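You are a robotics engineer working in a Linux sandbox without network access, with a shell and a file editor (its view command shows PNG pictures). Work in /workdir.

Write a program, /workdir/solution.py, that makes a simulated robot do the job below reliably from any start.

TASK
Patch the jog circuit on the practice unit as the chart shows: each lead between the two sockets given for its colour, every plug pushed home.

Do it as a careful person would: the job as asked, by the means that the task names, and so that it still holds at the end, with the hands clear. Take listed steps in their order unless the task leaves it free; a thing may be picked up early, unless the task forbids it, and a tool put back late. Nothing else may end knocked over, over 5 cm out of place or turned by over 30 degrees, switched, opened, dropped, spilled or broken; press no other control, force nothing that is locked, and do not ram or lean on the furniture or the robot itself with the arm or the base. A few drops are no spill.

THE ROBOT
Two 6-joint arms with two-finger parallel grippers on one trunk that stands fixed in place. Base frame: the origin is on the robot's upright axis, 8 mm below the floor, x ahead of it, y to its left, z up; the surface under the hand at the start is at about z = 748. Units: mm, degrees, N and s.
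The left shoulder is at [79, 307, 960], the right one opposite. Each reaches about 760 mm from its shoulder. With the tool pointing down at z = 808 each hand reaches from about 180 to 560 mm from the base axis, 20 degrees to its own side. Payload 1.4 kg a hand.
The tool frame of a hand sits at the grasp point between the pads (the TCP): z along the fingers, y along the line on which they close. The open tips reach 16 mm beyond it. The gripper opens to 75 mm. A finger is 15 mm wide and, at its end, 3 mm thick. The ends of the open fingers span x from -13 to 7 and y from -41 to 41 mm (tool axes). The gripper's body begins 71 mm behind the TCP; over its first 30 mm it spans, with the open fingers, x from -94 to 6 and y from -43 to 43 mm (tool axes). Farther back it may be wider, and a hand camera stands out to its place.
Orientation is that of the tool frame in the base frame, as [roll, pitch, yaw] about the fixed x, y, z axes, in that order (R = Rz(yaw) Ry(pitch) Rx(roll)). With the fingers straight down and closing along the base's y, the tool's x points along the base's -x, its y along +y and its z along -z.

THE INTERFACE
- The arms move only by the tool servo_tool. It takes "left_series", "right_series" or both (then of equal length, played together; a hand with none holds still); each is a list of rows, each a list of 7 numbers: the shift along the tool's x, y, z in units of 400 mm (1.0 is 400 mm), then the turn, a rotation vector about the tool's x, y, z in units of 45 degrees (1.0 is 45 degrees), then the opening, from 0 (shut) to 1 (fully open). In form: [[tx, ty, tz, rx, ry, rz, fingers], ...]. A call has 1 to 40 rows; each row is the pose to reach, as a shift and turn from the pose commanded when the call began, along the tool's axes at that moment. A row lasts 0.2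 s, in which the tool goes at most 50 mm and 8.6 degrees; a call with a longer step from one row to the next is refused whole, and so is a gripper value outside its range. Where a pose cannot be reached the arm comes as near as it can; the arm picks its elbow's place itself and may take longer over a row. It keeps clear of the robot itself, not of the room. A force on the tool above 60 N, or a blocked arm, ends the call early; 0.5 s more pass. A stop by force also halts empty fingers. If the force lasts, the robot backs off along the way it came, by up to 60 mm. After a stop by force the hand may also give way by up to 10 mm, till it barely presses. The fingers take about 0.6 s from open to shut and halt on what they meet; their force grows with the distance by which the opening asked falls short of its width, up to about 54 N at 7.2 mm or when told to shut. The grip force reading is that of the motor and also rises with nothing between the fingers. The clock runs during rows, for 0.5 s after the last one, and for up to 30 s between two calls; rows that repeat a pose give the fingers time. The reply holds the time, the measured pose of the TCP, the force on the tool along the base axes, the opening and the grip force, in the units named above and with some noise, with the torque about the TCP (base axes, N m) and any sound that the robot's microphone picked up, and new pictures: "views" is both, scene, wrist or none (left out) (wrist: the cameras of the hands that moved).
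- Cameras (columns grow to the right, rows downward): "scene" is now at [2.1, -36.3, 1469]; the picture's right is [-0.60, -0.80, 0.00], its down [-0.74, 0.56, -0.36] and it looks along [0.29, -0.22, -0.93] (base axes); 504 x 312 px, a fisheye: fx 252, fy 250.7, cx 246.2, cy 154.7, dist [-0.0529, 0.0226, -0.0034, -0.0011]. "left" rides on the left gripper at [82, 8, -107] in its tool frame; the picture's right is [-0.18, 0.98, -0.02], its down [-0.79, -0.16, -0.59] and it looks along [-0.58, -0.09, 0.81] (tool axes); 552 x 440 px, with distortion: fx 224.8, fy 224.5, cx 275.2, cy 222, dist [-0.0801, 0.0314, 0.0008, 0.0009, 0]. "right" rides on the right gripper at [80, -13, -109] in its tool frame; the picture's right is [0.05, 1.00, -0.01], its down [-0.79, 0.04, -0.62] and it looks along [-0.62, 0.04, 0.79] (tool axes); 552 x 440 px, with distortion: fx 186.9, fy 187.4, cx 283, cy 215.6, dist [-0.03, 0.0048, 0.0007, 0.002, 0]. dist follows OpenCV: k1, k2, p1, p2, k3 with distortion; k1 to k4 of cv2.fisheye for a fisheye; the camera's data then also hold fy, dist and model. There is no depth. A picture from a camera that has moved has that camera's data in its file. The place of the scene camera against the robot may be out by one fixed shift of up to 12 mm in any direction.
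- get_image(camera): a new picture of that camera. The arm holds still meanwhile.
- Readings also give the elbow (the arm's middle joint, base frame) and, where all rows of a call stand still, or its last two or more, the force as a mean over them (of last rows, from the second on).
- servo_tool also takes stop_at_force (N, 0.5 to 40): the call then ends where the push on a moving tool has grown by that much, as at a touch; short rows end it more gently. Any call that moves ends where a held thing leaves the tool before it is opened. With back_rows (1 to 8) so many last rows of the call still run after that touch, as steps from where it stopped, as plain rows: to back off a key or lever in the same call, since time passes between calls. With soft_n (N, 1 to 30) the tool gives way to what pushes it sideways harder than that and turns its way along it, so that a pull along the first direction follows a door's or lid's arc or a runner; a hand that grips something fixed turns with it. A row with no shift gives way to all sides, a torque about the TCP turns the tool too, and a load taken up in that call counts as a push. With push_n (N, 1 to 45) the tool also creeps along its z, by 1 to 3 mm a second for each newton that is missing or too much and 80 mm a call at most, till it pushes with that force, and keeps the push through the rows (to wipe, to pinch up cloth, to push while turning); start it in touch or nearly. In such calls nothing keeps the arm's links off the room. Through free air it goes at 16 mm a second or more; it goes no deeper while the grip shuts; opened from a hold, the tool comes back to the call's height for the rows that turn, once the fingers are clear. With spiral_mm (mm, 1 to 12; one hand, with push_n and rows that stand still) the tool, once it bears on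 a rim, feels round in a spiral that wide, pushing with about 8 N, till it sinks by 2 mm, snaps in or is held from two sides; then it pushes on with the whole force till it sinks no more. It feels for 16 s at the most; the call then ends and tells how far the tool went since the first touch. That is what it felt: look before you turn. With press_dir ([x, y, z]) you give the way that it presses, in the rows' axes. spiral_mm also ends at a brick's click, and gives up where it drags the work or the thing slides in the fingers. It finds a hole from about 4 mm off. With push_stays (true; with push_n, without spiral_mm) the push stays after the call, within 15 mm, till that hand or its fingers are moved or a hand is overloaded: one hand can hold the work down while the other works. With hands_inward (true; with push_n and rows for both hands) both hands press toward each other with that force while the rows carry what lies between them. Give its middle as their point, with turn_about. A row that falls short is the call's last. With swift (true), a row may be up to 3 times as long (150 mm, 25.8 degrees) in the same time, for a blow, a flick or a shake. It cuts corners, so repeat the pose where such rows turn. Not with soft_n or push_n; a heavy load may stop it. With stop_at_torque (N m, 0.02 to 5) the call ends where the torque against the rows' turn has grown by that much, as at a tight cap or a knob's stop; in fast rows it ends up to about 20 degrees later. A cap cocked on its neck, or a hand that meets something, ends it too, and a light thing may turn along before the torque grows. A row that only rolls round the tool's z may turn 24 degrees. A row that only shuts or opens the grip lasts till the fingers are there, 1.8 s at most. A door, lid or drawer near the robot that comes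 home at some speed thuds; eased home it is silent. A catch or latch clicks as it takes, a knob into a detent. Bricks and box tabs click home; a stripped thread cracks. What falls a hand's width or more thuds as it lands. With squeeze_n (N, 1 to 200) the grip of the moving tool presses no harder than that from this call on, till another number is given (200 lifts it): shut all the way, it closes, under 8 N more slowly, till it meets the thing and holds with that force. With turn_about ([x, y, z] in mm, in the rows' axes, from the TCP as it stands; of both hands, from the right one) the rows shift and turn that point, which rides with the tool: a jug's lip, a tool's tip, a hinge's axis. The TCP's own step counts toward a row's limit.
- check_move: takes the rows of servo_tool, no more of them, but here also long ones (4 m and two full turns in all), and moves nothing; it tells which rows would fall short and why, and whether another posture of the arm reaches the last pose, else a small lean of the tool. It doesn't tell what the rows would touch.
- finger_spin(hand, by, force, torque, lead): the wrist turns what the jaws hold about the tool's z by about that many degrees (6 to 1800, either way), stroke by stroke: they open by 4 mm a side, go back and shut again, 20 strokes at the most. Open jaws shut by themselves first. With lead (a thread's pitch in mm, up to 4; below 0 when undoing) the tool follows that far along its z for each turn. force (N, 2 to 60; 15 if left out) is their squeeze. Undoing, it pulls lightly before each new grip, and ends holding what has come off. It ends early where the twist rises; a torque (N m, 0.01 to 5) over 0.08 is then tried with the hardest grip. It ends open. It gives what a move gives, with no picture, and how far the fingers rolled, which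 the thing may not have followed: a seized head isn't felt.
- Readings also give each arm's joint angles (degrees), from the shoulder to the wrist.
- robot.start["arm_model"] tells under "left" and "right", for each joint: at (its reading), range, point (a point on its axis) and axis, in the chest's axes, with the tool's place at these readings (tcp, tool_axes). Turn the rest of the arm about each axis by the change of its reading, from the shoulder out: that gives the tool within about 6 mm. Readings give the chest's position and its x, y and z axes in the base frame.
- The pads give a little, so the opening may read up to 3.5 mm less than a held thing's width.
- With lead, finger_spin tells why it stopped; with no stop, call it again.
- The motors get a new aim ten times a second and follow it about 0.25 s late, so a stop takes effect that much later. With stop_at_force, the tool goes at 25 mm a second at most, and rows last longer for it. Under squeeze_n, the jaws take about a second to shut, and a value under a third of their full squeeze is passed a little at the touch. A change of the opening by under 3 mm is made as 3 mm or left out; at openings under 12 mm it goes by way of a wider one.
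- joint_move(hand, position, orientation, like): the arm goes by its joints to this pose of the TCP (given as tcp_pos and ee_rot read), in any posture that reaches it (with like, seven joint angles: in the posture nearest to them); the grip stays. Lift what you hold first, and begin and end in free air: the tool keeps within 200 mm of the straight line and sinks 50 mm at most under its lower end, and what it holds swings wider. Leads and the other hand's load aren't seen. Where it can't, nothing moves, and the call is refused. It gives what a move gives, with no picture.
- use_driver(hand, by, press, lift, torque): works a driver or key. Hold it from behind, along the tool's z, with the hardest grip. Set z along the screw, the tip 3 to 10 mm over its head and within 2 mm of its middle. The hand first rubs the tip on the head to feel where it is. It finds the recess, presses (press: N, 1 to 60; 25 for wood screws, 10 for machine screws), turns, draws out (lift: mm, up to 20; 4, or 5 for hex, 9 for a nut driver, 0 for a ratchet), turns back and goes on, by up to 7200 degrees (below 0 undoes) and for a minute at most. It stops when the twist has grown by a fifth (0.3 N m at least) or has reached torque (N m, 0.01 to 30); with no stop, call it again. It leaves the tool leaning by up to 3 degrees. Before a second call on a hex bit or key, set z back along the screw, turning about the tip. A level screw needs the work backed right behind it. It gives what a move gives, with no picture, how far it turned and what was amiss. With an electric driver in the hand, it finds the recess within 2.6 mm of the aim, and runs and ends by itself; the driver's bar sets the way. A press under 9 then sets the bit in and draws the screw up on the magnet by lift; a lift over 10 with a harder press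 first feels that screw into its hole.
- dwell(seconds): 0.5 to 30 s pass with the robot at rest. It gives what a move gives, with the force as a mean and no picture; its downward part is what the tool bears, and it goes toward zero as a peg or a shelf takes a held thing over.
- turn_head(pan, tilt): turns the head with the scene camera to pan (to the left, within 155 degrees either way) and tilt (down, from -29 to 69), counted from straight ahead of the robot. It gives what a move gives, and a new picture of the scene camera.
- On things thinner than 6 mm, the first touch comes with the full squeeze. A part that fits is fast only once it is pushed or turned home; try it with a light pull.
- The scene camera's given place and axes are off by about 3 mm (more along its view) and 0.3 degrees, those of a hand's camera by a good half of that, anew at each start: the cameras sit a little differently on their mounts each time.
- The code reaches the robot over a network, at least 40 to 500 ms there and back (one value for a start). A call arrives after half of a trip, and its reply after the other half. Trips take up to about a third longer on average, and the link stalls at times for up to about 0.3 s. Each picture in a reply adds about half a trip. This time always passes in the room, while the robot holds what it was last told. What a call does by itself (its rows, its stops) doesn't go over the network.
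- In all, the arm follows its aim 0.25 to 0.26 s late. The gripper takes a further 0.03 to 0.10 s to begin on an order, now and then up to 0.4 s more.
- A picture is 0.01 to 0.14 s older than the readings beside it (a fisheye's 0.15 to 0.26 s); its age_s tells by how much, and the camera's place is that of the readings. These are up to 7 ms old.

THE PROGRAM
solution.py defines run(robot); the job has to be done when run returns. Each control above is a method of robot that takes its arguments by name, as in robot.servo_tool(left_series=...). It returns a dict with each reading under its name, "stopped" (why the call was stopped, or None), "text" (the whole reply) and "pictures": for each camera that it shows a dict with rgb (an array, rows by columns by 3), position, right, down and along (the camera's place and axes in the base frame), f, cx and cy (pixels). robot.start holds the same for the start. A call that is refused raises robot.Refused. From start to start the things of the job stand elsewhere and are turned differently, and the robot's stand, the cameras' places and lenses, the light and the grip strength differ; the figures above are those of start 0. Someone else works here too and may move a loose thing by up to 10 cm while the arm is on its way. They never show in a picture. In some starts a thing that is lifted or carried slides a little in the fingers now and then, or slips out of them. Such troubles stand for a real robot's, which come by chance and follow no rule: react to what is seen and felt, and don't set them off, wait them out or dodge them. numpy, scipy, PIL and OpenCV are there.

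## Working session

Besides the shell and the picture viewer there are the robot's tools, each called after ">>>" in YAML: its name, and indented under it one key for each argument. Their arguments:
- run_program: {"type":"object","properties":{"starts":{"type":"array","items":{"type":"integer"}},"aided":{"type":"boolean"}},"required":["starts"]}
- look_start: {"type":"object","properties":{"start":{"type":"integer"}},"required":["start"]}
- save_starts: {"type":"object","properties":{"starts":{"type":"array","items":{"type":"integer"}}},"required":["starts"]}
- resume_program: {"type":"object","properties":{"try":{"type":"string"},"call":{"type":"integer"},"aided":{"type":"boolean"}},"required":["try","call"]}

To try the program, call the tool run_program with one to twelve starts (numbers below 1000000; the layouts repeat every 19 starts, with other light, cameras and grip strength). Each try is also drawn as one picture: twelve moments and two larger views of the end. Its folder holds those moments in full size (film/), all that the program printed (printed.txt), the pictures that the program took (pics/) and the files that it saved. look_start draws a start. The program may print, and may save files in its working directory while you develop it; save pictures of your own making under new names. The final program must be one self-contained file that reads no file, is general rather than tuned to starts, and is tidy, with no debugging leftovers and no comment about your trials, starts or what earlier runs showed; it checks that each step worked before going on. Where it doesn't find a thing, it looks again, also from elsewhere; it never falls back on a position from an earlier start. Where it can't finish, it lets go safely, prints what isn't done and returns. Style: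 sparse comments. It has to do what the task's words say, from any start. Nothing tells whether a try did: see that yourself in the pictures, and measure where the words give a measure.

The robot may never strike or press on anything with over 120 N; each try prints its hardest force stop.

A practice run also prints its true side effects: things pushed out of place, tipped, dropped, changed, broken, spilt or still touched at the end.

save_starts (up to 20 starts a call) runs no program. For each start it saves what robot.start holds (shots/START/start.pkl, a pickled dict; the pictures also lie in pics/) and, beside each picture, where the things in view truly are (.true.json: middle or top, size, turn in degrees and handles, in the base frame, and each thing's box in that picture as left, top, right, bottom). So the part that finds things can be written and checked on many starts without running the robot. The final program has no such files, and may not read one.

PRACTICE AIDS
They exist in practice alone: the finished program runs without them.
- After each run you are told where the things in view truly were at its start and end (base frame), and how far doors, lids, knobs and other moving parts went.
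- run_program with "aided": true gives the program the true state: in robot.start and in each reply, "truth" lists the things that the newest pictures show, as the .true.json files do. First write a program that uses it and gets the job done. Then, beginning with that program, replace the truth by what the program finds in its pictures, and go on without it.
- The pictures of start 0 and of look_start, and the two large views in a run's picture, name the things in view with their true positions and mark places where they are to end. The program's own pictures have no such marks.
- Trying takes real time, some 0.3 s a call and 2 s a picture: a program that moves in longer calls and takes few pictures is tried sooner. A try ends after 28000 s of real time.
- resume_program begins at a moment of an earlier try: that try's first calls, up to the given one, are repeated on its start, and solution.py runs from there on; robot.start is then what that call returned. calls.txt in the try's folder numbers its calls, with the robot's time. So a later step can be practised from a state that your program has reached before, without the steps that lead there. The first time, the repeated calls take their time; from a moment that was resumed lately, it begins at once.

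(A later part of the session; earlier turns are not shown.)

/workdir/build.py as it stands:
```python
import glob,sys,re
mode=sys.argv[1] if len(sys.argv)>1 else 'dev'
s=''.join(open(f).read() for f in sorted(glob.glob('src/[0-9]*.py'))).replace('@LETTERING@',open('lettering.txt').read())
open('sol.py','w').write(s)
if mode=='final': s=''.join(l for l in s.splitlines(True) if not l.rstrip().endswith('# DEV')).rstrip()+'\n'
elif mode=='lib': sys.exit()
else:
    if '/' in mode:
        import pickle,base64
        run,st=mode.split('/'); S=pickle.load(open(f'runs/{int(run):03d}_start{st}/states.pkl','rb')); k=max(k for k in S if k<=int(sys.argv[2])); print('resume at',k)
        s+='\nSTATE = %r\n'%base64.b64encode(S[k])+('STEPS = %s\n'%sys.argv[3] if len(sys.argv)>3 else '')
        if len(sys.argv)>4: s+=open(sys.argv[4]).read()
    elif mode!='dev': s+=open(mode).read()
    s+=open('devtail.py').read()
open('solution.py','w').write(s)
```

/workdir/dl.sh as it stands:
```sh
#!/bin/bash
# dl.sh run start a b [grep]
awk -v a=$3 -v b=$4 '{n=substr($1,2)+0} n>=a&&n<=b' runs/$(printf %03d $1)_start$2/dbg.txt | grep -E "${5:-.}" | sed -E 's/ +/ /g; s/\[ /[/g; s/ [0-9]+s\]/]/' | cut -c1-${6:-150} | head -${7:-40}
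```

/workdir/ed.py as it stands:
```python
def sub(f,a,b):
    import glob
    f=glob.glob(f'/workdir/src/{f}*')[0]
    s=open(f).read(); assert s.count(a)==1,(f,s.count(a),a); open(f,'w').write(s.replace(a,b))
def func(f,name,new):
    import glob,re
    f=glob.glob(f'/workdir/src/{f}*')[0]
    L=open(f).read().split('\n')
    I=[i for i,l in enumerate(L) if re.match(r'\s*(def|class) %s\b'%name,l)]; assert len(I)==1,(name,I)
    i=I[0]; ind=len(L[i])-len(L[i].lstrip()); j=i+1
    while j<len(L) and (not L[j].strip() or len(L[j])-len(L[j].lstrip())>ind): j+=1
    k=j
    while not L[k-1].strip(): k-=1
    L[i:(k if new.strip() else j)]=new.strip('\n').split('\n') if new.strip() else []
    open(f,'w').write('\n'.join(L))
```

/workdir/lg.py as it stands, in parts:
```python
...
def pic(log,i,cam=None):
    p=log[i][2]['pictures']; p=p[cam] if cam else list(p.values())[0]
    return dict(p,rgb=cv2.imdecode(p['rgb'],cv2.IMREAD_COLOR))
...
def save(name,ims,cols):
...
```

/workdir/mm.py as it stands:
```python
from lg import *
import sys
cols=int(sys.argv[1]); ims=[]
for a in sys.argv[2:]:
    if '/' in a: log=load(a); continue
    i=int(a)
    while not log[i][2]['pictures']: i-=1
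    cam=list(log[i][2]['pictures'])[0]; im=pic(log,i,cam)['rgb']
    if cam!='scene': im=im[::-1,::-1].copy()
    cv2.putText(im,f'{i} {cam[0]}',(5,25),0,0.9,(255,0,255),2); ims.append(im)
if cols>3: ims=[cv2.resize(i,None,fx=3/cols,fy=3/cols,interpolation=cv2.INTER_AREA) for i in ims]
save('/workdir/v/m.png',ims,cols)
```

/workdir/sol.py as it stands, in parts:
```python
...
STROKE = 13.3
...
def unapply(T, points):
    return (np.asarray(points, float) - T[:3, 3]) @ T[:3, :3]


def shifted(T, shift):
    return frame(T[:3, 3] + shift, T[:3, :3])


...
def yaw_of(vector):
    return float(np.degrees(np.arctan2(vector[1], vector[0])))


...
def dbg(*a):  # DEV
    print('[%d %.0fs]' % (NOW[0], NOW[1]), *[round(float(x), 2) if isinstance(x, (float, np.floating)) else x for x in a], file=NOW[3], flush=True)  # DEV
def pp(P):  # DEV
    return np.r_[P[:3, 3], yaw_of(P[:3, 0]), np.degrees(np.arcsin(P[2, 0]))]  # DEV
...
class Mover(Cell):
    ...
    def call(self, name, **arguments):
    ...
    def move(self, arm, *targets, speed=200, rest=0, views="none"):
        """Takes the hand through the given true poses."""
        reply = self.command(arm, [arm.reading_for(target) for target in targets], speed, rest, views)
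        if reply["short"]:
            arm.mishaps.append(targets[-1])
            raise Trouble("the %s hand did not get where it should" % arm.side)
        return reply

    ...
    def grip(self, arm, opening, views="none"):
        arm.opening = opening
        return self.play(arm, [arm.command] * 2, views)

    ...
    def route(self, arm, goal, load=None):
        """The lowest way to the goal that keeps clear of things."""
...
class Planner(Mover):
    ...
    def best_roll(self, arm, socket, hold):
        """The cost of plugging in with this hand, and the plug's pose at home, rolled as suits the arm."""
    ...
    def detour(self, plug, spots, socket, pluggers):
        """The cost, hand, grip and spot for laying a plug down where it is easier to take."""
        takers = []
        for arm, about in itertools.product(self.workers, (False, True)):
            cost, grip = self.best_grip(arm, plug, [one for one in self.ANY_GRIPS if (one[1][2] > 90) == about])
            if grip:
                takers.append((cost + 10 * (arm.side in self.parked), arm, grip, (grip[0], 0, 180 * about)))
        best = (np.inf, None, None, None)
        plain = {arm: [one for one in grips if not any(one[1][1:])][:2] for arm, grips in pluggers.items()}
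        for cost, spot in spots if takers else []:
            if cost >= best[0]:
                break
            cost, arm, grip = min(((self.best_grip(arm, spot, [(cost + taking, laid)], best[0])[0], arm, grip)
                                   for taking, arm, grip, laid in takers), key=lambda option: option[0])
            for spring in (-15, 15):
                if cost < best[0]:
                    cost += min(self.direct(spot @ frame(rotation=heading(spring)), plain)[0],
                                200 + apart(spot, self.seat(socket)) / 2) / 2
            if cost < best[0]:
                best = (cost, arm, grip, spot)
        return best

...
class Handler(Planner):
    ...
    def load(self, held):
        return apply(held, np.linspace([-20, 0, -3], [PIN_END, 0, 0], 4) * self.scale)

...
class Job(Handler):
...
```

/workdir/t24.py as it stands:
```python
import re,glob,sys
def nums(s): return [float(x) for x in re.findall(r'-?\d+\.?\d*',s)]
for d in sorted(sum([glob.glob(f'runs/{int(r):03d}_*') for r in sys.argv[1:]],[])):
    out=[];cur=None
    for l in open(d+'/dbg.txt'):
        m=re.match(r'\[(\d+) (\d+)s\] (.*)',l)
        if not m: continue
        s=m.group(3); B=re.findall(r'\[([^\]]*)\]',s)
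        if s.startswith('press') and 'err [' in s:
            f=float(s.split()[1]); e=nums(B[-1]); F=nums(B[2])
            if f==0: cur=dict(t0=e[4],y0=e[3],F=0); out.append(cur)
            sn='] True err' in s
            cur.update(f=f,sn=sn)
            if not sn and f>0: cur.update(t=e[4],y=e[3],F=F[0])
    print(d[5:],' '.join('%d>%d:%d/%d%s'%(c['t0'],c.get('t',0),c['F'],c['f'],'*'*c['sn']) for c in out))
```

>>> run_program:
  starts: [16,18,3,2,4,5,6,7]
  aided: true

```text
start 16: the program ran to its end; ended at 80 s after 22 calls; force stops 0; side effects: none; picture: runs/025_start16/film.png
truly, at the start (base frame, mm): red practice lead middle [253.0, 672.0, 749.0]; red practice plug middle [243.0, 545.0, 753.0], turned 170.0 degrees; red practice plug middle [194.0, 554.0, 753.0], turned 170.0 degrees; yellow practice lead middle [316.0, 258.0, 749.0]; yellow practice plug middle [204.0, 328.0, 753.0], turned 49.0 degrees; yellow practice plug middle [240.0, 363.0, 753.0], turned 41.0 degrees; green practice lead middle [646.0, 261.0, 749.0]; green practice plug middle [545.0, 174.0, 753.0], turned -17.0 degrees; green practice plug middle [593.0, 160.0, 753.0], turned -17.0 degrees; blue practice lead middle [382.0, 279.0, 750.0]; blue practice plug middle [425.0, 159.0, 753.0], turned 30.0 degrees; red coil middle [610.0, -386.0, 773.0], turned -146.0 degrees; practice stop button middle [489.0, 379.0, 843.0], slid to -0.0 (shut 0.0, open 3.0); practice unit middle [421.0, 407.0, 804.0], turned -33.0 degrees; practice start button middle [550.0, 340.0, 843.0], slid to -0.0 (shut 0.0, open 3.0); wiring chart middle [594.0, 529.0, 882.0], turned -40.0 degrees
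truly, at the end (base frame, mm): red practice lead middle [253.0, 672.0, 749.0]; red practice plug middle [194.0, 554.0, 753.0], turned 170.0 degrees; yellow practice lead middle [316.0, 258.0, 749.0]; yellow practice plug middle [204.0, 328.0, 753.0], turned 49.0 degrees; yellow practice plug middle [240.0, 363.0, 753.0], turned 41.0 degrees; green practice lead middle [646.0, 261.0, 749.0]; green practice plug middle [545.0, 174.0, 753.0], turned -17.0 degrees; green practice plug middle [593.0, 160.0, 753.0], turned -17.0 degrees; blue practice lead middle [382.0, 279.0, 750.0]; blue practice plug middle [425.0, 159.0, 753.0], turned 30.0 degrees; blue practice plug middle [467.0, 179.0, 753.0], turned 30.0 degrees; practice unit middle [421.0, 407.0, 804.0], turned -33.0 degrees; wiring chart middle [594.0, 529.0, 882.0], turned -40.0 degrees; red coil middle [610.0, -386.0, 773.0], turned -146.0 degrees
truly, parts that move: practice stop button slides from 0 (shut) to 3 (open) mm: -0 at the start, -0 to -0 on the way, -0 at the end; practice start button slides from 0 (shut) to 3 (open) mm: -0 at the start, -0 to -0 on the way, -0 at the end
CRASH IndexError: tuple index out of range

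start 18: the program ran to its end; ended at 80 s after 21 calls; force stops 0; side effects: none; picture: runs/025_start18/film.png
truly, at the start (base frame, mm): red practice lead middle [656.0, -237.0, 739.0]; red practice plug middle [574.0, -135.0, 742.0], turned 28.0 degrees; red practice plug middle [618.0, -111.0, 742.0], turned 28.0 degrees; yellow practice lead middle [312.0, -160.0, 726.0]; yellow practice plug middle [434.0, -114.0, 742.0], turned -83.0 degrees; yellow practice plug middle [440.0, -163.0, 742.0], turned -84.0 degrees; green practice lead middle [307.0, -602.0, 739.0]; green practice plug middle [215.0, -503.0, 742.0], turned -113.0 degrees; green practice plug middle [195.0, -549.0, 742.0], turned -113.0 degrees; blue practice lead middle [262.0, -280.0, 739.0]; blue practice plug middle [181.0, -384.0, 742.0], turned -27.0 degrees; blue practice plug middle [226.0, -407.0, 742.0], turned -27.0 degrees; practice stop button middle [404.0, -469.0, 837.0], slid to -0.0 (shut 0.0, open 3.0); practice start button middle [356.0, -528.0, 837.0], slid to -0.0 (shut 0.0, open 3.0); practice unit middle [440.0, -400.0, 796.0], turned -129.0 degrees; wiring chart middle [580.0, -551.0, 866.0], turned -134.0 degrees
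truly, at the end (base frame, mm): red practice lead middle [656.0, -237.0, 739.0]; red practice plug middle [574.0, -135.0, 742.0], turned 28.0 degrees; red practice plug middle [618.0, -111.0, 742.0], turned 28.0 degrees; yellow practice lead middle [312.0, -160.0, 726.0]; yellow practice plug middle [434.0, -114.0, 742.0], turned -83.0 degrees; yellow practice plug middle [440.0, -163.0, 742.0], turned -84.0 degrees; green practice lead middle [307.0, -602.0, 739.0]; green practice plug middle [215.0, -503.0, 742.0], turned -113.0 degrees; green practice plug middle [195.0, -549.0, 742.0], turned -113.0 degrees; blue practice lead middle [262.0, -280.0, 739.0]; blue practice plug middle [181.0, -384.0, 742.0], turned -27.0 degrees; blue practice plug middle [226.0, -407.0, 742.0], turned -27.0 degrees; practice unit middle [440.0, -400.0, 796.0], turned -129.0 degrees; practice stop button middle [404.0, -469.0, 837.0], slid to -0.0 (shut 0.0, open 3.0); practice start button middle [356.0, -528.0, 837.0], slid to -0.0 (shut 0.0, open 3.0); wiring chart middle [580.0, -551.0, 866.0], turned -134.0 degrees
truly, parts that move: practice stop button slides from 0 (shut) to 3 (open) mm: -0 at the start, -0 to -0 on the way, -0 at the end; practice start button slides from 0 (shut) to 3 (open) mm: -0 at the start, -0 to -0 on the way, -0 at the end
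CRASH IndexError: tuple index out of range

start 3: the program ran to its end; ended at 327 s after 125 calls; force stops 0; side effects: none; picture: runs/025_start3/film.png
truly, at the start (base frame, mm): red practice lead middle [589.0, 452.0, 735.0]; red practice plug middle [470.0, 396.0, 739.0], turned 106.0 degrees; red practice plug middle [456.0, 444.0, 739.0], turned 106.0 degrees; yellow practice lead middle [397.0, 232.0, 735.0]; yellow practice plug middle [361.0, 360.0, 739.0], turned 5.0 degrees; yellow practice plug middle [411.0, 364.0, 739.0], turned 5.0 degrees; green practice lead middle [650.0, -199.0, 735.0]; green practice plug middle [530.0, -142.0, 739.0], turned -104.0 degrees; green practice plug middle [517.0, -191.0, 739.0], turned -104.0 degrees; blue practice lead middle [384.0, 41.0, 735.0]; blue practice plug middle [345.0, -86.0, 739.0], turned -6.0 degrees; blue practice plug middle [395.0, -91.0, 739.0], turned -6.0 degrees; red coil middle [206.0, -489.0, 758.0], turned -177.0 degrees; practice unit middle [515.0, 123.0, 794.0], turned -90.0 degrees; practice stop button middle [530.0, 44.0, 836.0], slid to -0.0 (shut 0.0, open 3.0); practice start button middle [530.0, -34.0, 836.0], slid to -0.0 (shut 0.0, open 3.0)
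truly, at the end (base frame, mm): red practice lead middle [589.0, 452.0, 735.0]; red practice plug middle [470.0, 396.0, 739.0], turned 106.0 degrees; red practice plug middle [456.0, 444.0, 739.0], turned 106.0 degrees; yellow practice lead middle [326.0, -5.0, 745.0]; green practice lead middle [650.0, -199.0, 735.0]; green practice plug middle [517.0, -191.0, 739.0], turned -104.0 degrees; blue practice lead middle [332.0, 215.0, 744.0]; blue practice plug middle [441.0, 260.0, 786.0], turned 91.0 degrees; blue practice plug middle [442.0, 182.0, 786.0], turned 90.0 degrees; red coil middle [206.0, -489.0, 758.0], turned -177.0 degrees; folded blue work t-shirt middle [554.0, 650.0, 761.0], turned -91.0 degrees; folded blue work t-shirt middle [561.0, 641.0, 741.0], turned -94.0 degrees; practice unit middle [515.0, 123.0, 794.0], turned -90.0 degrees; spares box middle [894.0, 374.0, 754.0], turned -91.0 degrees
truly, parts that move: practice stop button slides from 0 (shut) to 3 (open) mm: -0 at the start, -0 to -0 on the way, -0 at the end; practice start button slides from 0 (shut) to 3 (open) mm: -0 at the start, -0 to -0 on the way, -0 at the end
CRASH IndexError: tuple index out of range

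start 2: the program ran to its end; ended at 334 s after 134 calls; force stops 0; side effects: none; picture: runs/025_start2/film.png
truly, at the start (base frame, mm): red practice lead middle [641.0, 255.0, 751.0]; red practice plug middle [533.0, 185.0, 754.0], turned 114.0 degrees; red practice plug middle [512.0, 230.0, 754.0], turned 114.0 degrees; yellow practice lead middle [449.0, 77.0, 751.0]; yellow practice plug middle [411.0, 193.0, 754.0], turned 20.0 degrees; yellow practice plug middle [458.0, 210.0, 754.0], turned 20.0 degrees; green practice lead middle [596.0, -389.0, 751.0]; green practice plug middle [466.0, -373.0, 754.0], turned -108.0 degrees; blue practice lead middle [418.0, -169.0, 751.0]; blue practice plug middle [374.0, -292.0, 754.0], turned -9.0 degrees; blue practice plug middle [423.0, -299.0, 754.0], turned -9.0 degrees; red coil middle [150.0, -732.0, 775.0], turned -178.0 degrees; folded blue work t-shirt middle [588.0, 462.0, 777.0], turned -92.0 degrees; folded blue work t-shirt middle [595.0, 453.0, 757.0], turned -95.0 degrees; practice start button middle [534.0, -234.0, 845.0], slid to -0.0 (shut 0.0, open 3.0)
truly, at the end (base frame, mm): red practice lead middle [641.0, 255.0, 751.0]; red practice plug middle [533.0, 185.0, 754.0], turned 114.0 degrees; red practice plug middle [512.0, 230.0, 754.0], turned 114.0 degrees; yellow practice lead middle [397.0, -141.0, 790.0]; yellow practice plug middle [453.0, -213.0, 798.0], turned 89.0 degrees; yellow practice plug middle [455.0, -176.0, 798.0], turned -92.0 degrees; green practice lead middle [596.0, -389.0, 751.0]; green practice plug middle [482.0, -325.0, 754.0], turned -108.0 degrees; green practice plug middle [466.0, -373.0, 754.0], turned -108.0 degrees;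 blue practice lead middle [426.0, -13.0, 773.0]; blue practice plug middle [460.0, -31.0, 798.0], turned 88.0 degrees; blue practice plug middle [463.0, 42.0, 798.0], turned 88.0 degrees; folded blue work t-shirt middle [588.0, 462.0, 777.0], turned -92.0 degrees; folded blue work t-shirt middle [595.0, 453.0, 757.0], turned -95.0 degrees; practice unit middle [526.0, -88.0, 806.0], turned -92.0 degrees; red coil middle [150.0, -732.0, 775.0], turned -178.0 degrees
truly, parts that move: practice start button slides from 0 (shut) to 3 (open) mm: -0 at the start, -0 to -0 on the way, -0 at the end; practice stop button slides from 0 (shut) to 3 (open) mm: -0 at the start, -0 to -0 on the way, -0 at the end
CRASH IndexError: tuple index out of range

start 4: the program ran to its end; ended at 315 s after 129 calls; force stops 0; side effects: none; picture: runs/025_start4/film.png
truly, at the start (base frame, mm): red practice plug middle [633.0, 261.0, 746.0], turned 125.0 degrees; yellow practice lead middle [420.0, 60.0, 743.0]; yellow practice plug middle [393.0, 186.0, 746.0], turned 1.0 degrees; yellow practice plug middle [443.0, 187.0, 746.0], turned 1.0 degrees; green practice lead middle [706.0, -278.0, 743.0]; green practice plug middle [577.0, -268.0, 746.0], turned -105.0 degrees; blue practice lead middle [467.0, -142.0, 743.0]; blue practice plug middle [436.0, -268.0, 746.0], turned -3.0 degrees; blue practice plug middle [486.0, -270.0, 746.0], turned -3.0 degrees; red coil middle [287.0, -701.0, 766.0], turned -166.0 degrees; practice unit middle [570.0, 19.0, 796.0], turned -95.0 degrees; practice stop button middle [577.0, -52.0, 834.0], slid to -0.0 (shut 0.0, open 3.0)
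truly, at the end (base frame, mm): red practice lead middle [726.0, 348.0, 743.0]; red practice plug middle [633.0, 261.0, 746.0], turned 125.0 degrees; red practice plug middle [604.0, 302.0, 746.0], turned 125.0 degrees; yellow practice lead middle [438.0, -75.0, 771.0]; green practice lead middle [706.0, -278.0, 743.0]; green practice plug middle [590.0, -220.0, 746.0], turned -105.0 degrees; green practice plug middle [577.0, -268.0, 746.0], turned -105.0 degrees; blue practice lead middle [476.0, 77.0, 767.0]; blue practice plug middle [516.0, 148.0, 788.0], turned 81.0 degrees; blue practice plug middle [510.0, 78.0, 789.0], turned 85.0 degrees; practice unit middle [570.0, 19.0, 796.0], turned -95.0 degrees; folded blue work t-shirt middle [583.0, 527.0, 769.0], turned -88.0 degrees; folded blue work t-shirt middle [591.0, 519.0, 750.0], turned -90.0 degrees; practice stop button middle [577.0, -52.0, 834.0], slid to -0.0 (shut 0.0, open 3.0); red coil middle [287.0, -701.0, 766.0], turned -166.0 degrees; spares box middle [916.0, 266.0, 761.0], turned -49.0 degrees
truly, parts that move: practice stop button slides from 0 (shut) to 3 (open) mm: -0 at the start, -0 to -0 on the way, -0 at the end; practice start button slides from 0 (shut) to 3 (open) mm: -0 at the start, -0 to -0 on the way, -0 at the end
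CRASH IndexError: tuple index out of range

start 5: the program ran to its end; ended at 220 s after 85 calls; force stops 0; side effects: none; picture: runs/025_start5/film.png
truly, at the start (base frame, mm): red practice lead middle [607.0, 572.0, 751.0]; red practice plug middle [495.0, 499.0, 755.0], turned 112.0 degrees; red practice plug middle [476.0, 546.0, 755.0], turned 112.0 degrees; yellow practice lead middle [421.0, 362.0, 751.0]; yellow practice plug middle [377.0, 488.0, 755.0], turned 9.0 degrees; yellow practice plug middle [426.0, 496.0, 755.0], turned 9.0 degrees; green practice lead middle [653.0, -52.0, 751.0]; green practice plug middle [521.0, -35.0, 755.0], turned -86.0 degrees; green practice plug middle [524.0, -85.0, 755.0], turned -86.0 degrees; blue practice lead middle [351.0, 219.0, 749.0]; blue practice plug middle [399.0, 94.0, 755.0], turned 32.0 degrees; blue practice plug middle [441.0, 120.0, 755.0], turned 32.0 degrees; red coil middle [234.0, -411.0, 776.0], turned 150.0 degrees; practice start button middle [608.0, 78.0, 855.0], slid to -0.0 (shut 0.0, open 3.0)
truly, at the end (base frame, mm): red practice lead middle [607.0, 572.0, 751.0]; yellow practice lead middle [357.0, 98.0, 684.0]; yellow practice plug middle [509.0, 122.0, 803.0], turned -80.0 degrees; green practice lead middle [653.0, -52.0, 751.0]; green practice plug middle [521.0, -35.0, 755.0], turned -86.0 degrees; green practice plug middle [524.0, -85.0, 755.0], turned -86.0 degrees; blue practice lead middle [362.0, 304.0, 766.0]; red coil middle [234.0, -411.0, 776.0], turned 150.0 degrees
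truly, parts that move: practice start button slides from 0 (shut) to 3 (open) mm: -0 at the start, -0 to -0 on the way, -0 at the end; practice stop button slides from 0 (shut) to 3 (open) mm: -0 at the start, -0 to -0 on the way, -0 at the end
[1, 3, 7] 7
Not done: the green lead, the red lead, the yellow lead. Last trouble: haul needed [  -3.4 -125.6    6.4   -6.1    0. ].

start 6: the program ran to its end; ended at 356 s after 135 calls; force stops 0; side effects: none; picture: runs/025_start6/film.png
truly, at the start (base frame, mm): red practice lead middle [494.0, 423.0, 745.0]; red practice plug middle [362.0, 394.0, 749.0], turned 88.0 degrees; red practice plug middle [364.0, 444.0, 749.0], turned 88.0 degrees; yellow practice lead middle [341.0, 174.0, 745.0]; yellow practice plug middle [357.0, 307.0, 749.0], turned -18.0 degrees; yellow practice plug middle [405.0, 292.0, 749.0], turned -18.0 degrees; green practice lead middle [613.0, -113.0, 745.0]; green practice plug middle [483.0, -82.0, 749.0], turned -92.0 degrees; green practice plug middle [481.0, -132.0, 749.0], turned -92.0 degrees; blue practice lead middle [379.0, 30.0, 745.0]; blue practice plug middle [342.0, -99.0, 749.0], turned -5.0 degrees; blue practice plug middle [392.0, -104.0, 749.0], turned -5.0 degrees; practice unit middle [510.0, 174.0, 807.0], turned -87.0 degrees; practice stop button middle [531.0, 93.0, 851.0], slid to -0.0 (shut 0.0, open 3.0); practice start button middle [535.0, 11.0, 851.0], slid to -0.0 (shut 0.0, open 3.0)
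truly, at the end (base frame, mm): red practice lead middle [494.0, 423.0, 745.0]; red practice plug middle [362.0, 394.0, 749.0], turned 88.0 degrees; red practice plug middle [364.0, 444.0, 749.0], turned 88.0 degrees; yellow practice lead middle [325.0, 40.0, 756.0]; yellow practice plug middle [443.0, 26.0, 798.0], turned -87.0 degrees; yellow practice plug middle [440.0, 67.0, 798.0], turned -87.0 degrees; green practice lead middle [613.0, -113.0, 745.0]; green practice plug middle [481.0, -132.0, 749.0], turned -92.0 degrees; blue practice lead middle [321.0, 274.0, 757.0]; blue practice plug middle [431.0, 231.0, 799.0], turned 93.0 degrees; blue practice plug middle [428.0, 313.0, 798.0], turned -87.0 degrees; red coil middle [199.0, -469.0, 771.0], turned 135.0 degrees; practice unit middle [510.0, 174.0, 807.0], turned -87.0 degrees; folded blue work t-shirt middle [506.0, 709.0, 771.0], turned -87.0 degrees; folded blue work t-shirt middle [514.0, 701.0, 752.0], turned -90.0 degrees; practice stop button middle [531.0, 93.0, 851.0], slid to -0.0 (shut 0.0, open 3.0)
truly, parts that move: practice stop button slides from 0 (shut) to 3 (open) mm: -0 at the start, -0 to -0 on the way, -0 at the end; practice start button slides from 0 (shut) to 3 (open) mm: -0 at the start, -0 to -0 on the way, -0 at the end
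CRASH IndexError: tuple index out of range

start 7: the program ran to its end; ended at 292 s after 115 calls; force stops 0; side effects: none; picture: runs/025_start7/film.png
truly, at the start (base frame, mm): red practice lead middle [603.0, 357.0, 736.0]; red practice plug middle [495.0, 293.0, 740.0], turned 118.0 degrees; red practice plug middle [471.0, 337.0, 740.0], turned 118.0 degrees; yellow practice lead middle [411.0, 39.0, 737.0]; yellow practice plug middle [374.0, 164.0, 740.0], turned 6.0 degrees; yellow practice plug middle [424.0, 169.0, 740.0], turned 6.0 degrees; green practice lead middle [600.0, -184.0, 736.0]; green practice plug middle [468.0, -203.0, 740.0], turned -57.0 degrees; green practice plug middle [495.0, -245.0, 740.0], turned -57.0 degrees; blue practice lead middle [321.0, -48.0, 734.0]; blue practice plug middle [367.0, -171.0, 740.0], turned 31.0 degrees; blue practice plug middle [409.0, -145.0, 740.0], turned 31.0 degrees; practice start button middle [527.0, -128.0, 833.0], slid to -0.0 (shut 0.0, open 3.0); practice stop button middle [537.0, -54.0, 833.0], slid to -0.0 (shut 0.0, open 3.0); practice unit middle [533.0, 22.0, 793.0], turned -98.0 degrees
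truly, at the end (base frame, mm): red practice lead middle [603.0, 357.0, 736.0]; red practice plug middle [495.0, 293.0, 740.0], turned 118.0 degrees; red practice plug middle [471.0, 337.0, 740.0], turned 118.0 degrees; yellow practice lead middle [407.0, -73.0, 766.0]; yellow practice plug middle [452.0, -61.0, 785.0], turned -98.0 degrees; yellow practice plug middle [446.0, -98.0, 785.0], turned -98.0 degrees; green practice lead middle [600.0, -184.0, 736.0]; green practice plug middle [468.0, -203.0, 740.0], turned -57.0 degrees; green practice plug middle [495.0, -245.0, 740.0], turned -57.0 degrees; blue practice lead middle [349.0, 9.0, 759.0]; blue practice plug middle [473.0, 87.0, 785.0], turned 82.0 degrees; blue practice plug middle [416.0, -138.0, 740.0], turned 21.0 degrees; practice start button middle [527.0, -128.0, 833.0], slid to -0.0 (shut 0.0, open 3.0); practice stop button middle [537.0, -54.0, 833.0], slid to -0.0 (shut 0.0, open 3.0); practice unit middle [533.0, 22.0, 793.0], turned -98.0 degrees; folded blue work t-shirt middle [546.0, 551.0, 763.0], turned -90.0 degrees
truly, parts that move: practice start button slides from 0 (shut) to 3 (open) mm: -0 at the start, -0 to -0 on the way, -0 at the end; practice stop button slides from 0 (shut) to 3 (open) mm: -0 at the start, -0 to -0 on the way, -0 at the end
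CRASH IndexError: tuple index out of range
```

```bash
cd /workdir; python3 - <<'E'
from ed import *
sub('50','(grip[0], 0, 180 * about)))','(grip[0], 0, 180 * about, 0)))')
E
cat > q.sh <<'E'
#!/bin/bash
# only the steps that were not plain
python3 sm.py "$@" | sed -E 's/<[0-9]+ ROUTE tight -[0-9.]+> //g' | grep -vE '^[0-9]+ [a-z][0-9] [LR]\([-0-9,]+\) @[-0-9,]+ (>[-0-9,]+ )?d-?[0-9]:-?[0-9],-?[0-9] (\|e[-0-9,]* ([0-9]+:-?[0-9]+ )*[0-9]+:[0-9]+\* (seat-?[0-2]\.[0-9] )+)?$' | sed -E 's/(seat-?[0-2]\.[0-9] ){5,}/seats /' | cut -c1-230
E
chmod +x q.sh; ./q.sh 25; python3 t24.py 25 | sed -E 's/-?[0-9]+>-?[0-9]+:-?[0-9]+\///g'; cat t11.py; python3 sm.py 25/5 | tail -2; python3 mm.py 3 25/5 60 68 83
```

```text
== 025_start16
== 025_start18
== 025_start2
73 y7 L(31,0,-27,0) @-18,288,112 d-2:4,-2 d-2:-3,1 |e0,1,-1 12:7 19:10 20:12* seat-0.6 
== 025_start3
== 025_start4
75 b3 R(31,0,0,0) @-3,-289,-88 d-3:4,0 d-3:-2,0 |e3,-1,-1 12:15* seat0.7 
== 025_start5
82 y8 None(None) @-3,-126,-6 <82 haul needed [  -3.4 -125.6    6.4   -6.1    0. ]> 
== 025_start6
69 b3 L(31,0,0,0) @-116,-255,-98 d-1:0,0 |e0,0,-1 12:-0 |e0,0,-1 12:5 19:11 21:13* seat-0.6 
== 025_start7
51 y8 R(31,0,0,0) @-68,114,98 d-1:1,2 |e-1,-1,0 12:-1 |e-1,-1,0 12:5 19:8 22:11* seat0.3 
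025_start16 
025_start18 
025_start2 20* 21* 20* 21*
025_start3 20* 19* 20* 20*
025_start4 17* 15* 12* 20*
025_start5 9* 9* 9*
025_start6 21* 19* -2 21* 21*
025_start7 20* -2 22* 17*
from lay import *
import time,sol
class Rob: pass
for n in (0,3,6,7,11,12,13,14,15,17,18,35):
    U,s,P,T=layout(n)
    rob=Rob(); rob.start=pickle.load(open(f'shots/{n}/start.pkl','rb')); j=Job(rob)
    j.believe(np.r_[U[:3,3],yaw_of(U[:3,0]),s,j.state[5:]])
    j.wiring=dict(red=[0,6],blue=[1,3],green=[2,9],yellow=[7,8]); j.chart=U@frame([280,0,90])
    j.workers=list(j.arms.values())
    for c in HUES:
        j.loose[c]=[np.linalg.inv(U)@p@(frame([13,0,0],heading(180)) if c in('green','blue') else np.eye(4)) for p in P[c]]
    j.bench=cv2.convexHull(apply(U,[*corners([0,-UNIT_HALF,0],[UNIT_DEPTH,UNIT_HALF,0])*s,*(p[:3,3] for l in j.loose.values() for p in l)])[:,:2].astype(np.float32))
    out=[]
    j.survey=lambda c:None; j.pick=lambda a,c,p,g:out.append(f'{c[0]}{a.side[0].upper()}{"" if g==(31,0,0,0) else g}'.replace(' ','')); j.lay_down=lambda a,c,h,sp:out.append('>%d,%d,%d;'%(*sp[:2,3],round(yaw_of(sp[:3,0]))))
    j.insert=lambda a,c,h,k:(j.filled.__setitem__(k,c),out.append(f'>{k};'))
    sol.dbg=lambda *a:None
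    t=time.time()
    try:
        for i in range(16):
            if j.open_leads(): j.next_plug()
    except Trouble as e: out.append(str(e))
    print(n,round(time.time()-t),''.join(out).replace(';','; '))
57 y7 L(23,0,0,0) @-28,272,89 d-1:2,0 |e-1,0,0 9:13* seat1.0 
82 y8 None(None) @-3,-126,-6 <82 haul needed [  -3.4 -125.6    6.4   -6.1    0. ]> 
```

View /workdir/v/m.png

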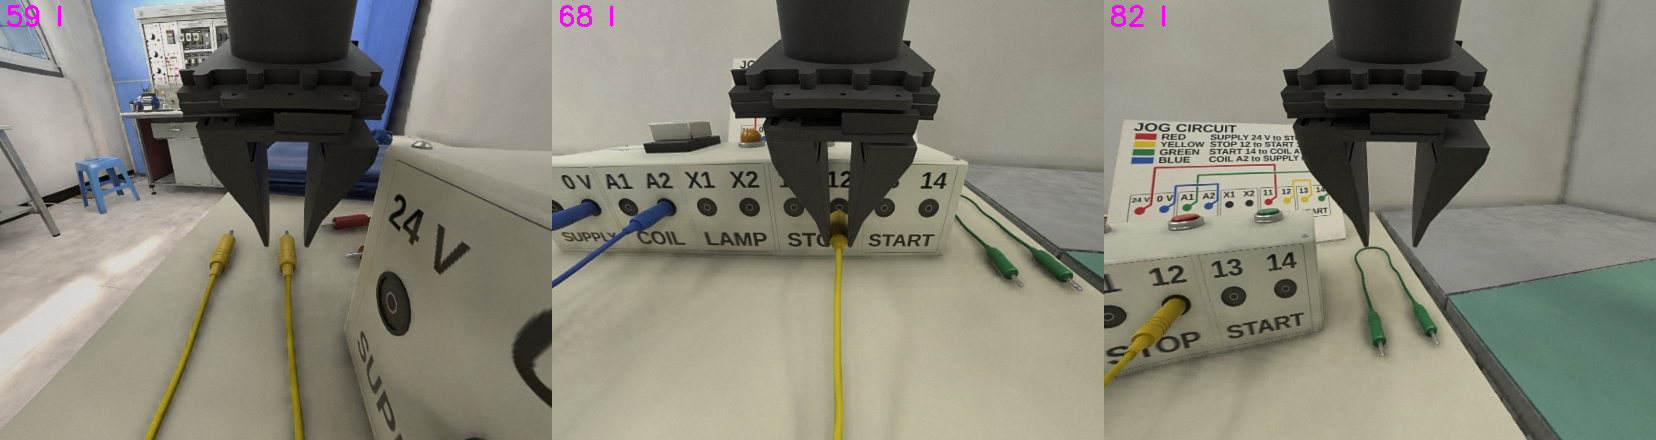

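```bash
cd /workdir; cat > e10.py <<'E'

def insert(self, arm, colour, held, socket):
    _, seat = self.best_roll(arm, socket, np.linalg.inv(held))
    goal = shifted(seat, [-STROKE * self.scale - 20, 0, 20]) @ np.linalg.inv(held)
    poses = self.route(arm, goal, self.load(held))
    self.call('turn_head', pan=yaw_of(self.state[:2]) + 8, tilt=58)
    for k in range(0, len(poses), 2):
        r = self.move(arm, *poses[k:k + 2], views='scene')
        dbg('EXP', pp(poses[min(k + 1, len(poses) - 1)] @ held).round(), [(unapply(self.unit, t['centre']).round(), t['yaw']) for t in r['truth'] if t['name'].startswith('yellow')])
    self.setbacks += ['x'] * 6; arm.opening = 1
Job.insert = insert
E
python3 build.py 25/5 57 1 e10.py
```

```text
resume at 56
```

>>> resume_program:
  try: "025_start5"
  call: 56
  aided: true

```text
start 5: the program ran to its end; ended at 170 s after 12 calls; force stops 0; side effects: jog yellow b is still touched; picture: runs/026_start5/film.png
truly, at the start (base frame, mm): red practice lead middle [607.0, 572.0, 751.0]; red practice plug middle [495.0, 499.0, 755.0], turned 112.0 degrees; red practice plug middle [476.0, 546.0, 755.0], turned 112.0 degrees; yellow practice lead middle [421.0, 362.0, 751.0]; yellow practice plug middle [377.0, 488.0, 755.0], turned 9.0 degrees; yellow practice plug middle [426.0, 496.0, 755.0], turned 9.0 degrees; green practice lead middle [653.0, -52.0, 751.0]; green practice plug middle [521.0, -35.0, 755.0], turned -86.0 degrees; green practice plug middle [524.0, -85.0, 755.0], turned -86.0 degrees; blue practice lead middle [351.0, 219.0, 749.0]; blue practice plug middle [399.0, 94.0, 755.0], turned 32.0 degrees; blue practice plug middle [441.0, 120.0, 755.0], turned 32.0 degrees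; red coil middle [234.0, -411.0, 776.0], turned 150.0 degrees; practice start button middle [608.0, 78.0, 855.0], slid to -0.0 (shut 0.0, open 3.0)
truly, at the end (base frame, mm): red practice plug middle [495.0, 499.0, 755.0], turned 112.0 degrees; red practice plug middle [476.0, 546.0, 755.0], turned 112.0 degrees; yellow practice lead middle [430.0, 369.0, 774.0]; yellow practice plug middle [377.0, 488.0, 755.0], turned 9.0 degrees; yellow practice plug middle [426.0, 495.0, 836.0], turned 8.0 degrees; green practice lead middle [653.0, -52.0, 751.0]; blue practice lead middle [361.0, 313.0, 766.0]; red coil middle [234.0, -411.0, 776.0], turned 150.0 degrees; practice unit middle [565.0, 235.0, 812.0], turned -80.0 degrees; folded blue work t-shirt middle [533.0, 766.0, 777.0], turned -86.0 degrees; folded blue work t-shirt middle [541.0, 758.0, 757.0], turned -89.0 degrees; spares box middle [853.0, 500.0, 767.0], turned -68.0 degrees
truly, parts that move: practice start button slides from 0 (shut) to 3 (open) mm: -0 at the start, -0 to -0 on the way, -0 at the end; practice stop button slides from 0 (shut) to 3 (open) mm: -0 at the start, -0 to -0 on the way, -0 at the end
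CRASH KeyError: 'yaw'
```

```bash
cd /workdir; ./dl.sh 26 5 0 999 "EXP|Error" 200 40 | sed 's/array//g; s/\.//g; s/[(),]//g'; python3 - <<'E'
from lg import *
log=load('26/5')
ims=[cv2.resize(pic(log,i,'scene')['rgb'][100:240,150:350],None,fx=2,fy=2,interpolation=cv2.INTER_CUBIC) for i in range(1,len(log)) if 'scene' in log[i][2]['pictures']]
save('v/m.png',ims[:12],4)
E
```

```text
 dbg'EXP' ppposes[mink + 1 lenposes - 1] @ heldround [unapplyselfunit t['centre']round t['yaw'] for t in r['truth'] if t['name']startswith'yellow']
KeyError: 'yaw'
```

View /workdir/v/m.png

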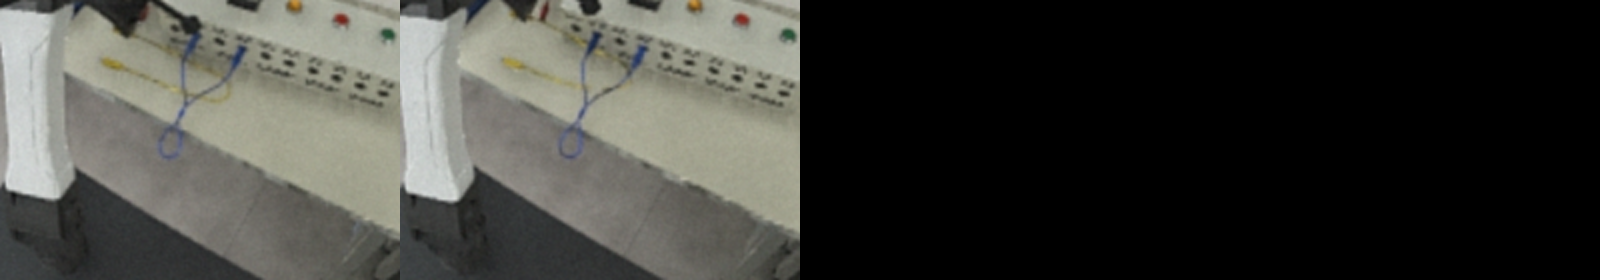

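```bash
cd /workdir; sed -i "s/t\['yaw'\]/t.get('yaw', '')/" e10.py; python3 build.py 25/5 57 1 e10.py
```

```text
resume at 56
```

>>> resume_program:
  try: "025_start5"
  call: 56
  aided: true

```text
start 5: the program ran to its end; ended at 188 s after 26 calls; force stops 0; side effects: jog yellow b is still touched; picture: runs/027_start5/film.png
truly, at the start (base frame, mm): red practice lead middle [607.0, 572.0, 751.0]; red practice plug middle [495.0, 499.0, 755.0], turned 112.0 degrees; red practice plug middle [476.0, 546.0, 755.0], turned 112.0 degrees; yellow practice lead middle [421.0, 362.0, 751.0]; yellow practice plug middle [377.0, 488.0, 755.0], turned 9.0 degrees; yellow practice plug middle [426.0, 496.0, 755.0], turned 9.0 degrees; green practice lead middle [653.0, -52.0, 751.0]; green practice plug middle [521.0, -35.0, 755.0], turned -86.0 degrees; green practice plug middle [524.0, -85.0, 755.0], turned -86.0 degrees; blue practice lead middle [351.0, 219.0, 749.0]; blue practice plug middle [399.0, 94.0, 755.0], turned 32.0 degrees; blue practice plug middle [441.0, 120.0, 755.0], turned 32.0 degrees; red coil middle [234.0, -411.0, 776.0], turned 150.0 degrees; practice start button middle [608.0, 78.0, 855.0], slid to -0.0 (shut 0.0, open 3.0)
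truly, at the end (base frame, mm): red practice lead middle [607.0, 572.0, 751.0]; red practice plug middle [495.0, 499.0, 755.0], turned 112.0 degrees; red practice plug middle [476.0, 546.0, 755.0], turned 112.0 degrees; yellow practice lead middle [188.0, 459.0, 818.0]; yellow practice plug middle [164.0, 484.0, 588.0], turned 163.0 degrees; yellow practice plug middle [238.0, 491.0, 990.0], turned -45.0 degrees; green practice lead middle [653.0, -52.0, 751.0]; blue practice lead middle [366.0, 291.0, 768.0]; red coil middle [234.0, -411.0, 776.0], turned 150.0 degrees
truly, parts that move: practice start button slides from 0 (shut) to 3 (open) mm: -0 at the start, -0 to -0 on the way, -0 at the end; practice stop button slides from 0 (shut) to 3 (open) mm: -0 at the start, -0 to -0 on the way, -0 at the end
[1, 3] 6
Not done: the green lead, the red lead, the yellow lead. Last trouble: x.
```

```bash
cd /workdir; ./dl.sh 27 5 0 999 "EXP|Error" 200 40 | sed 's/array//g; s/\.//g; s/[(),]//g'; python3 - <<'E'
from lg import *
log=load('27/5')
ims=[cv2.resize(pic(log,i,'scene')['rgb'][90:230,150:350],None,fx=2,fy=2,interpolation=cv2.INTER_CUBIC) for i in range(1,len(log)) if 'scene' in log[i][2]['pictures']]
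save('v/m.png',ims[1:13],4)
E
```

```text
[11] EXP [-29 274 90 89 -1] [[-50 161 27] '' [-83 287 8] 90 [-33 287 89] 80]
[12] EXP [-29 274 139 89 -1] [[-47 172 42] '' [-91 290 8] 40 [-33 287 139] 80]
[13] EXP [-30 250 163 83 -1] [[-51 173 50] '' [-92 294 8] 00 [-31 264 164] 30]
[14] EXP [-32 201 163 71 -1] [[-55 162 48] '' [-92 294 8] 00 [-31 214 164] -90]
[15] EXP [-35 152 163 59 -2] [[-56 155 47] '' [-92 294 8] 00 [-33 165 164] -210]
[16] EXP [-37 102 163 47 -2] [[-61 149 55] '' [-98 297 8] 1790 [-36 115 166] -330]
[17] EXP [-40 51 163 36 -2] [[-63 132 71] '' [-131 309 8] -1500 [-39 64 165] -440]
[18] EXP [-43 1 163 24 -1] [[-140 47 11] '' [-168 57 -206] -730 [-41 11 167] -560]
[19] EXP [-47 -50 163 12 -1] [[-145 34 17] '' [-184 100 -194] -1090 [-43 -42 165] -680]
[20] EXP [-52 -101 163 0 -0] [[-162 -14 14] '' [-219 60 -195] -1590 [-48 -93 165] -800]
[21] EXP [-52 -101 119 -0 -0] [[-175 -87 -39] '' [-226 -43 -257] 760 [-46 -94 122] -800]
[22] EXP [-52 -101 75 0 -0] [[-189 -89 -69] '' [-249 -54 -286] 950 [-45 -95 79] -800]
```

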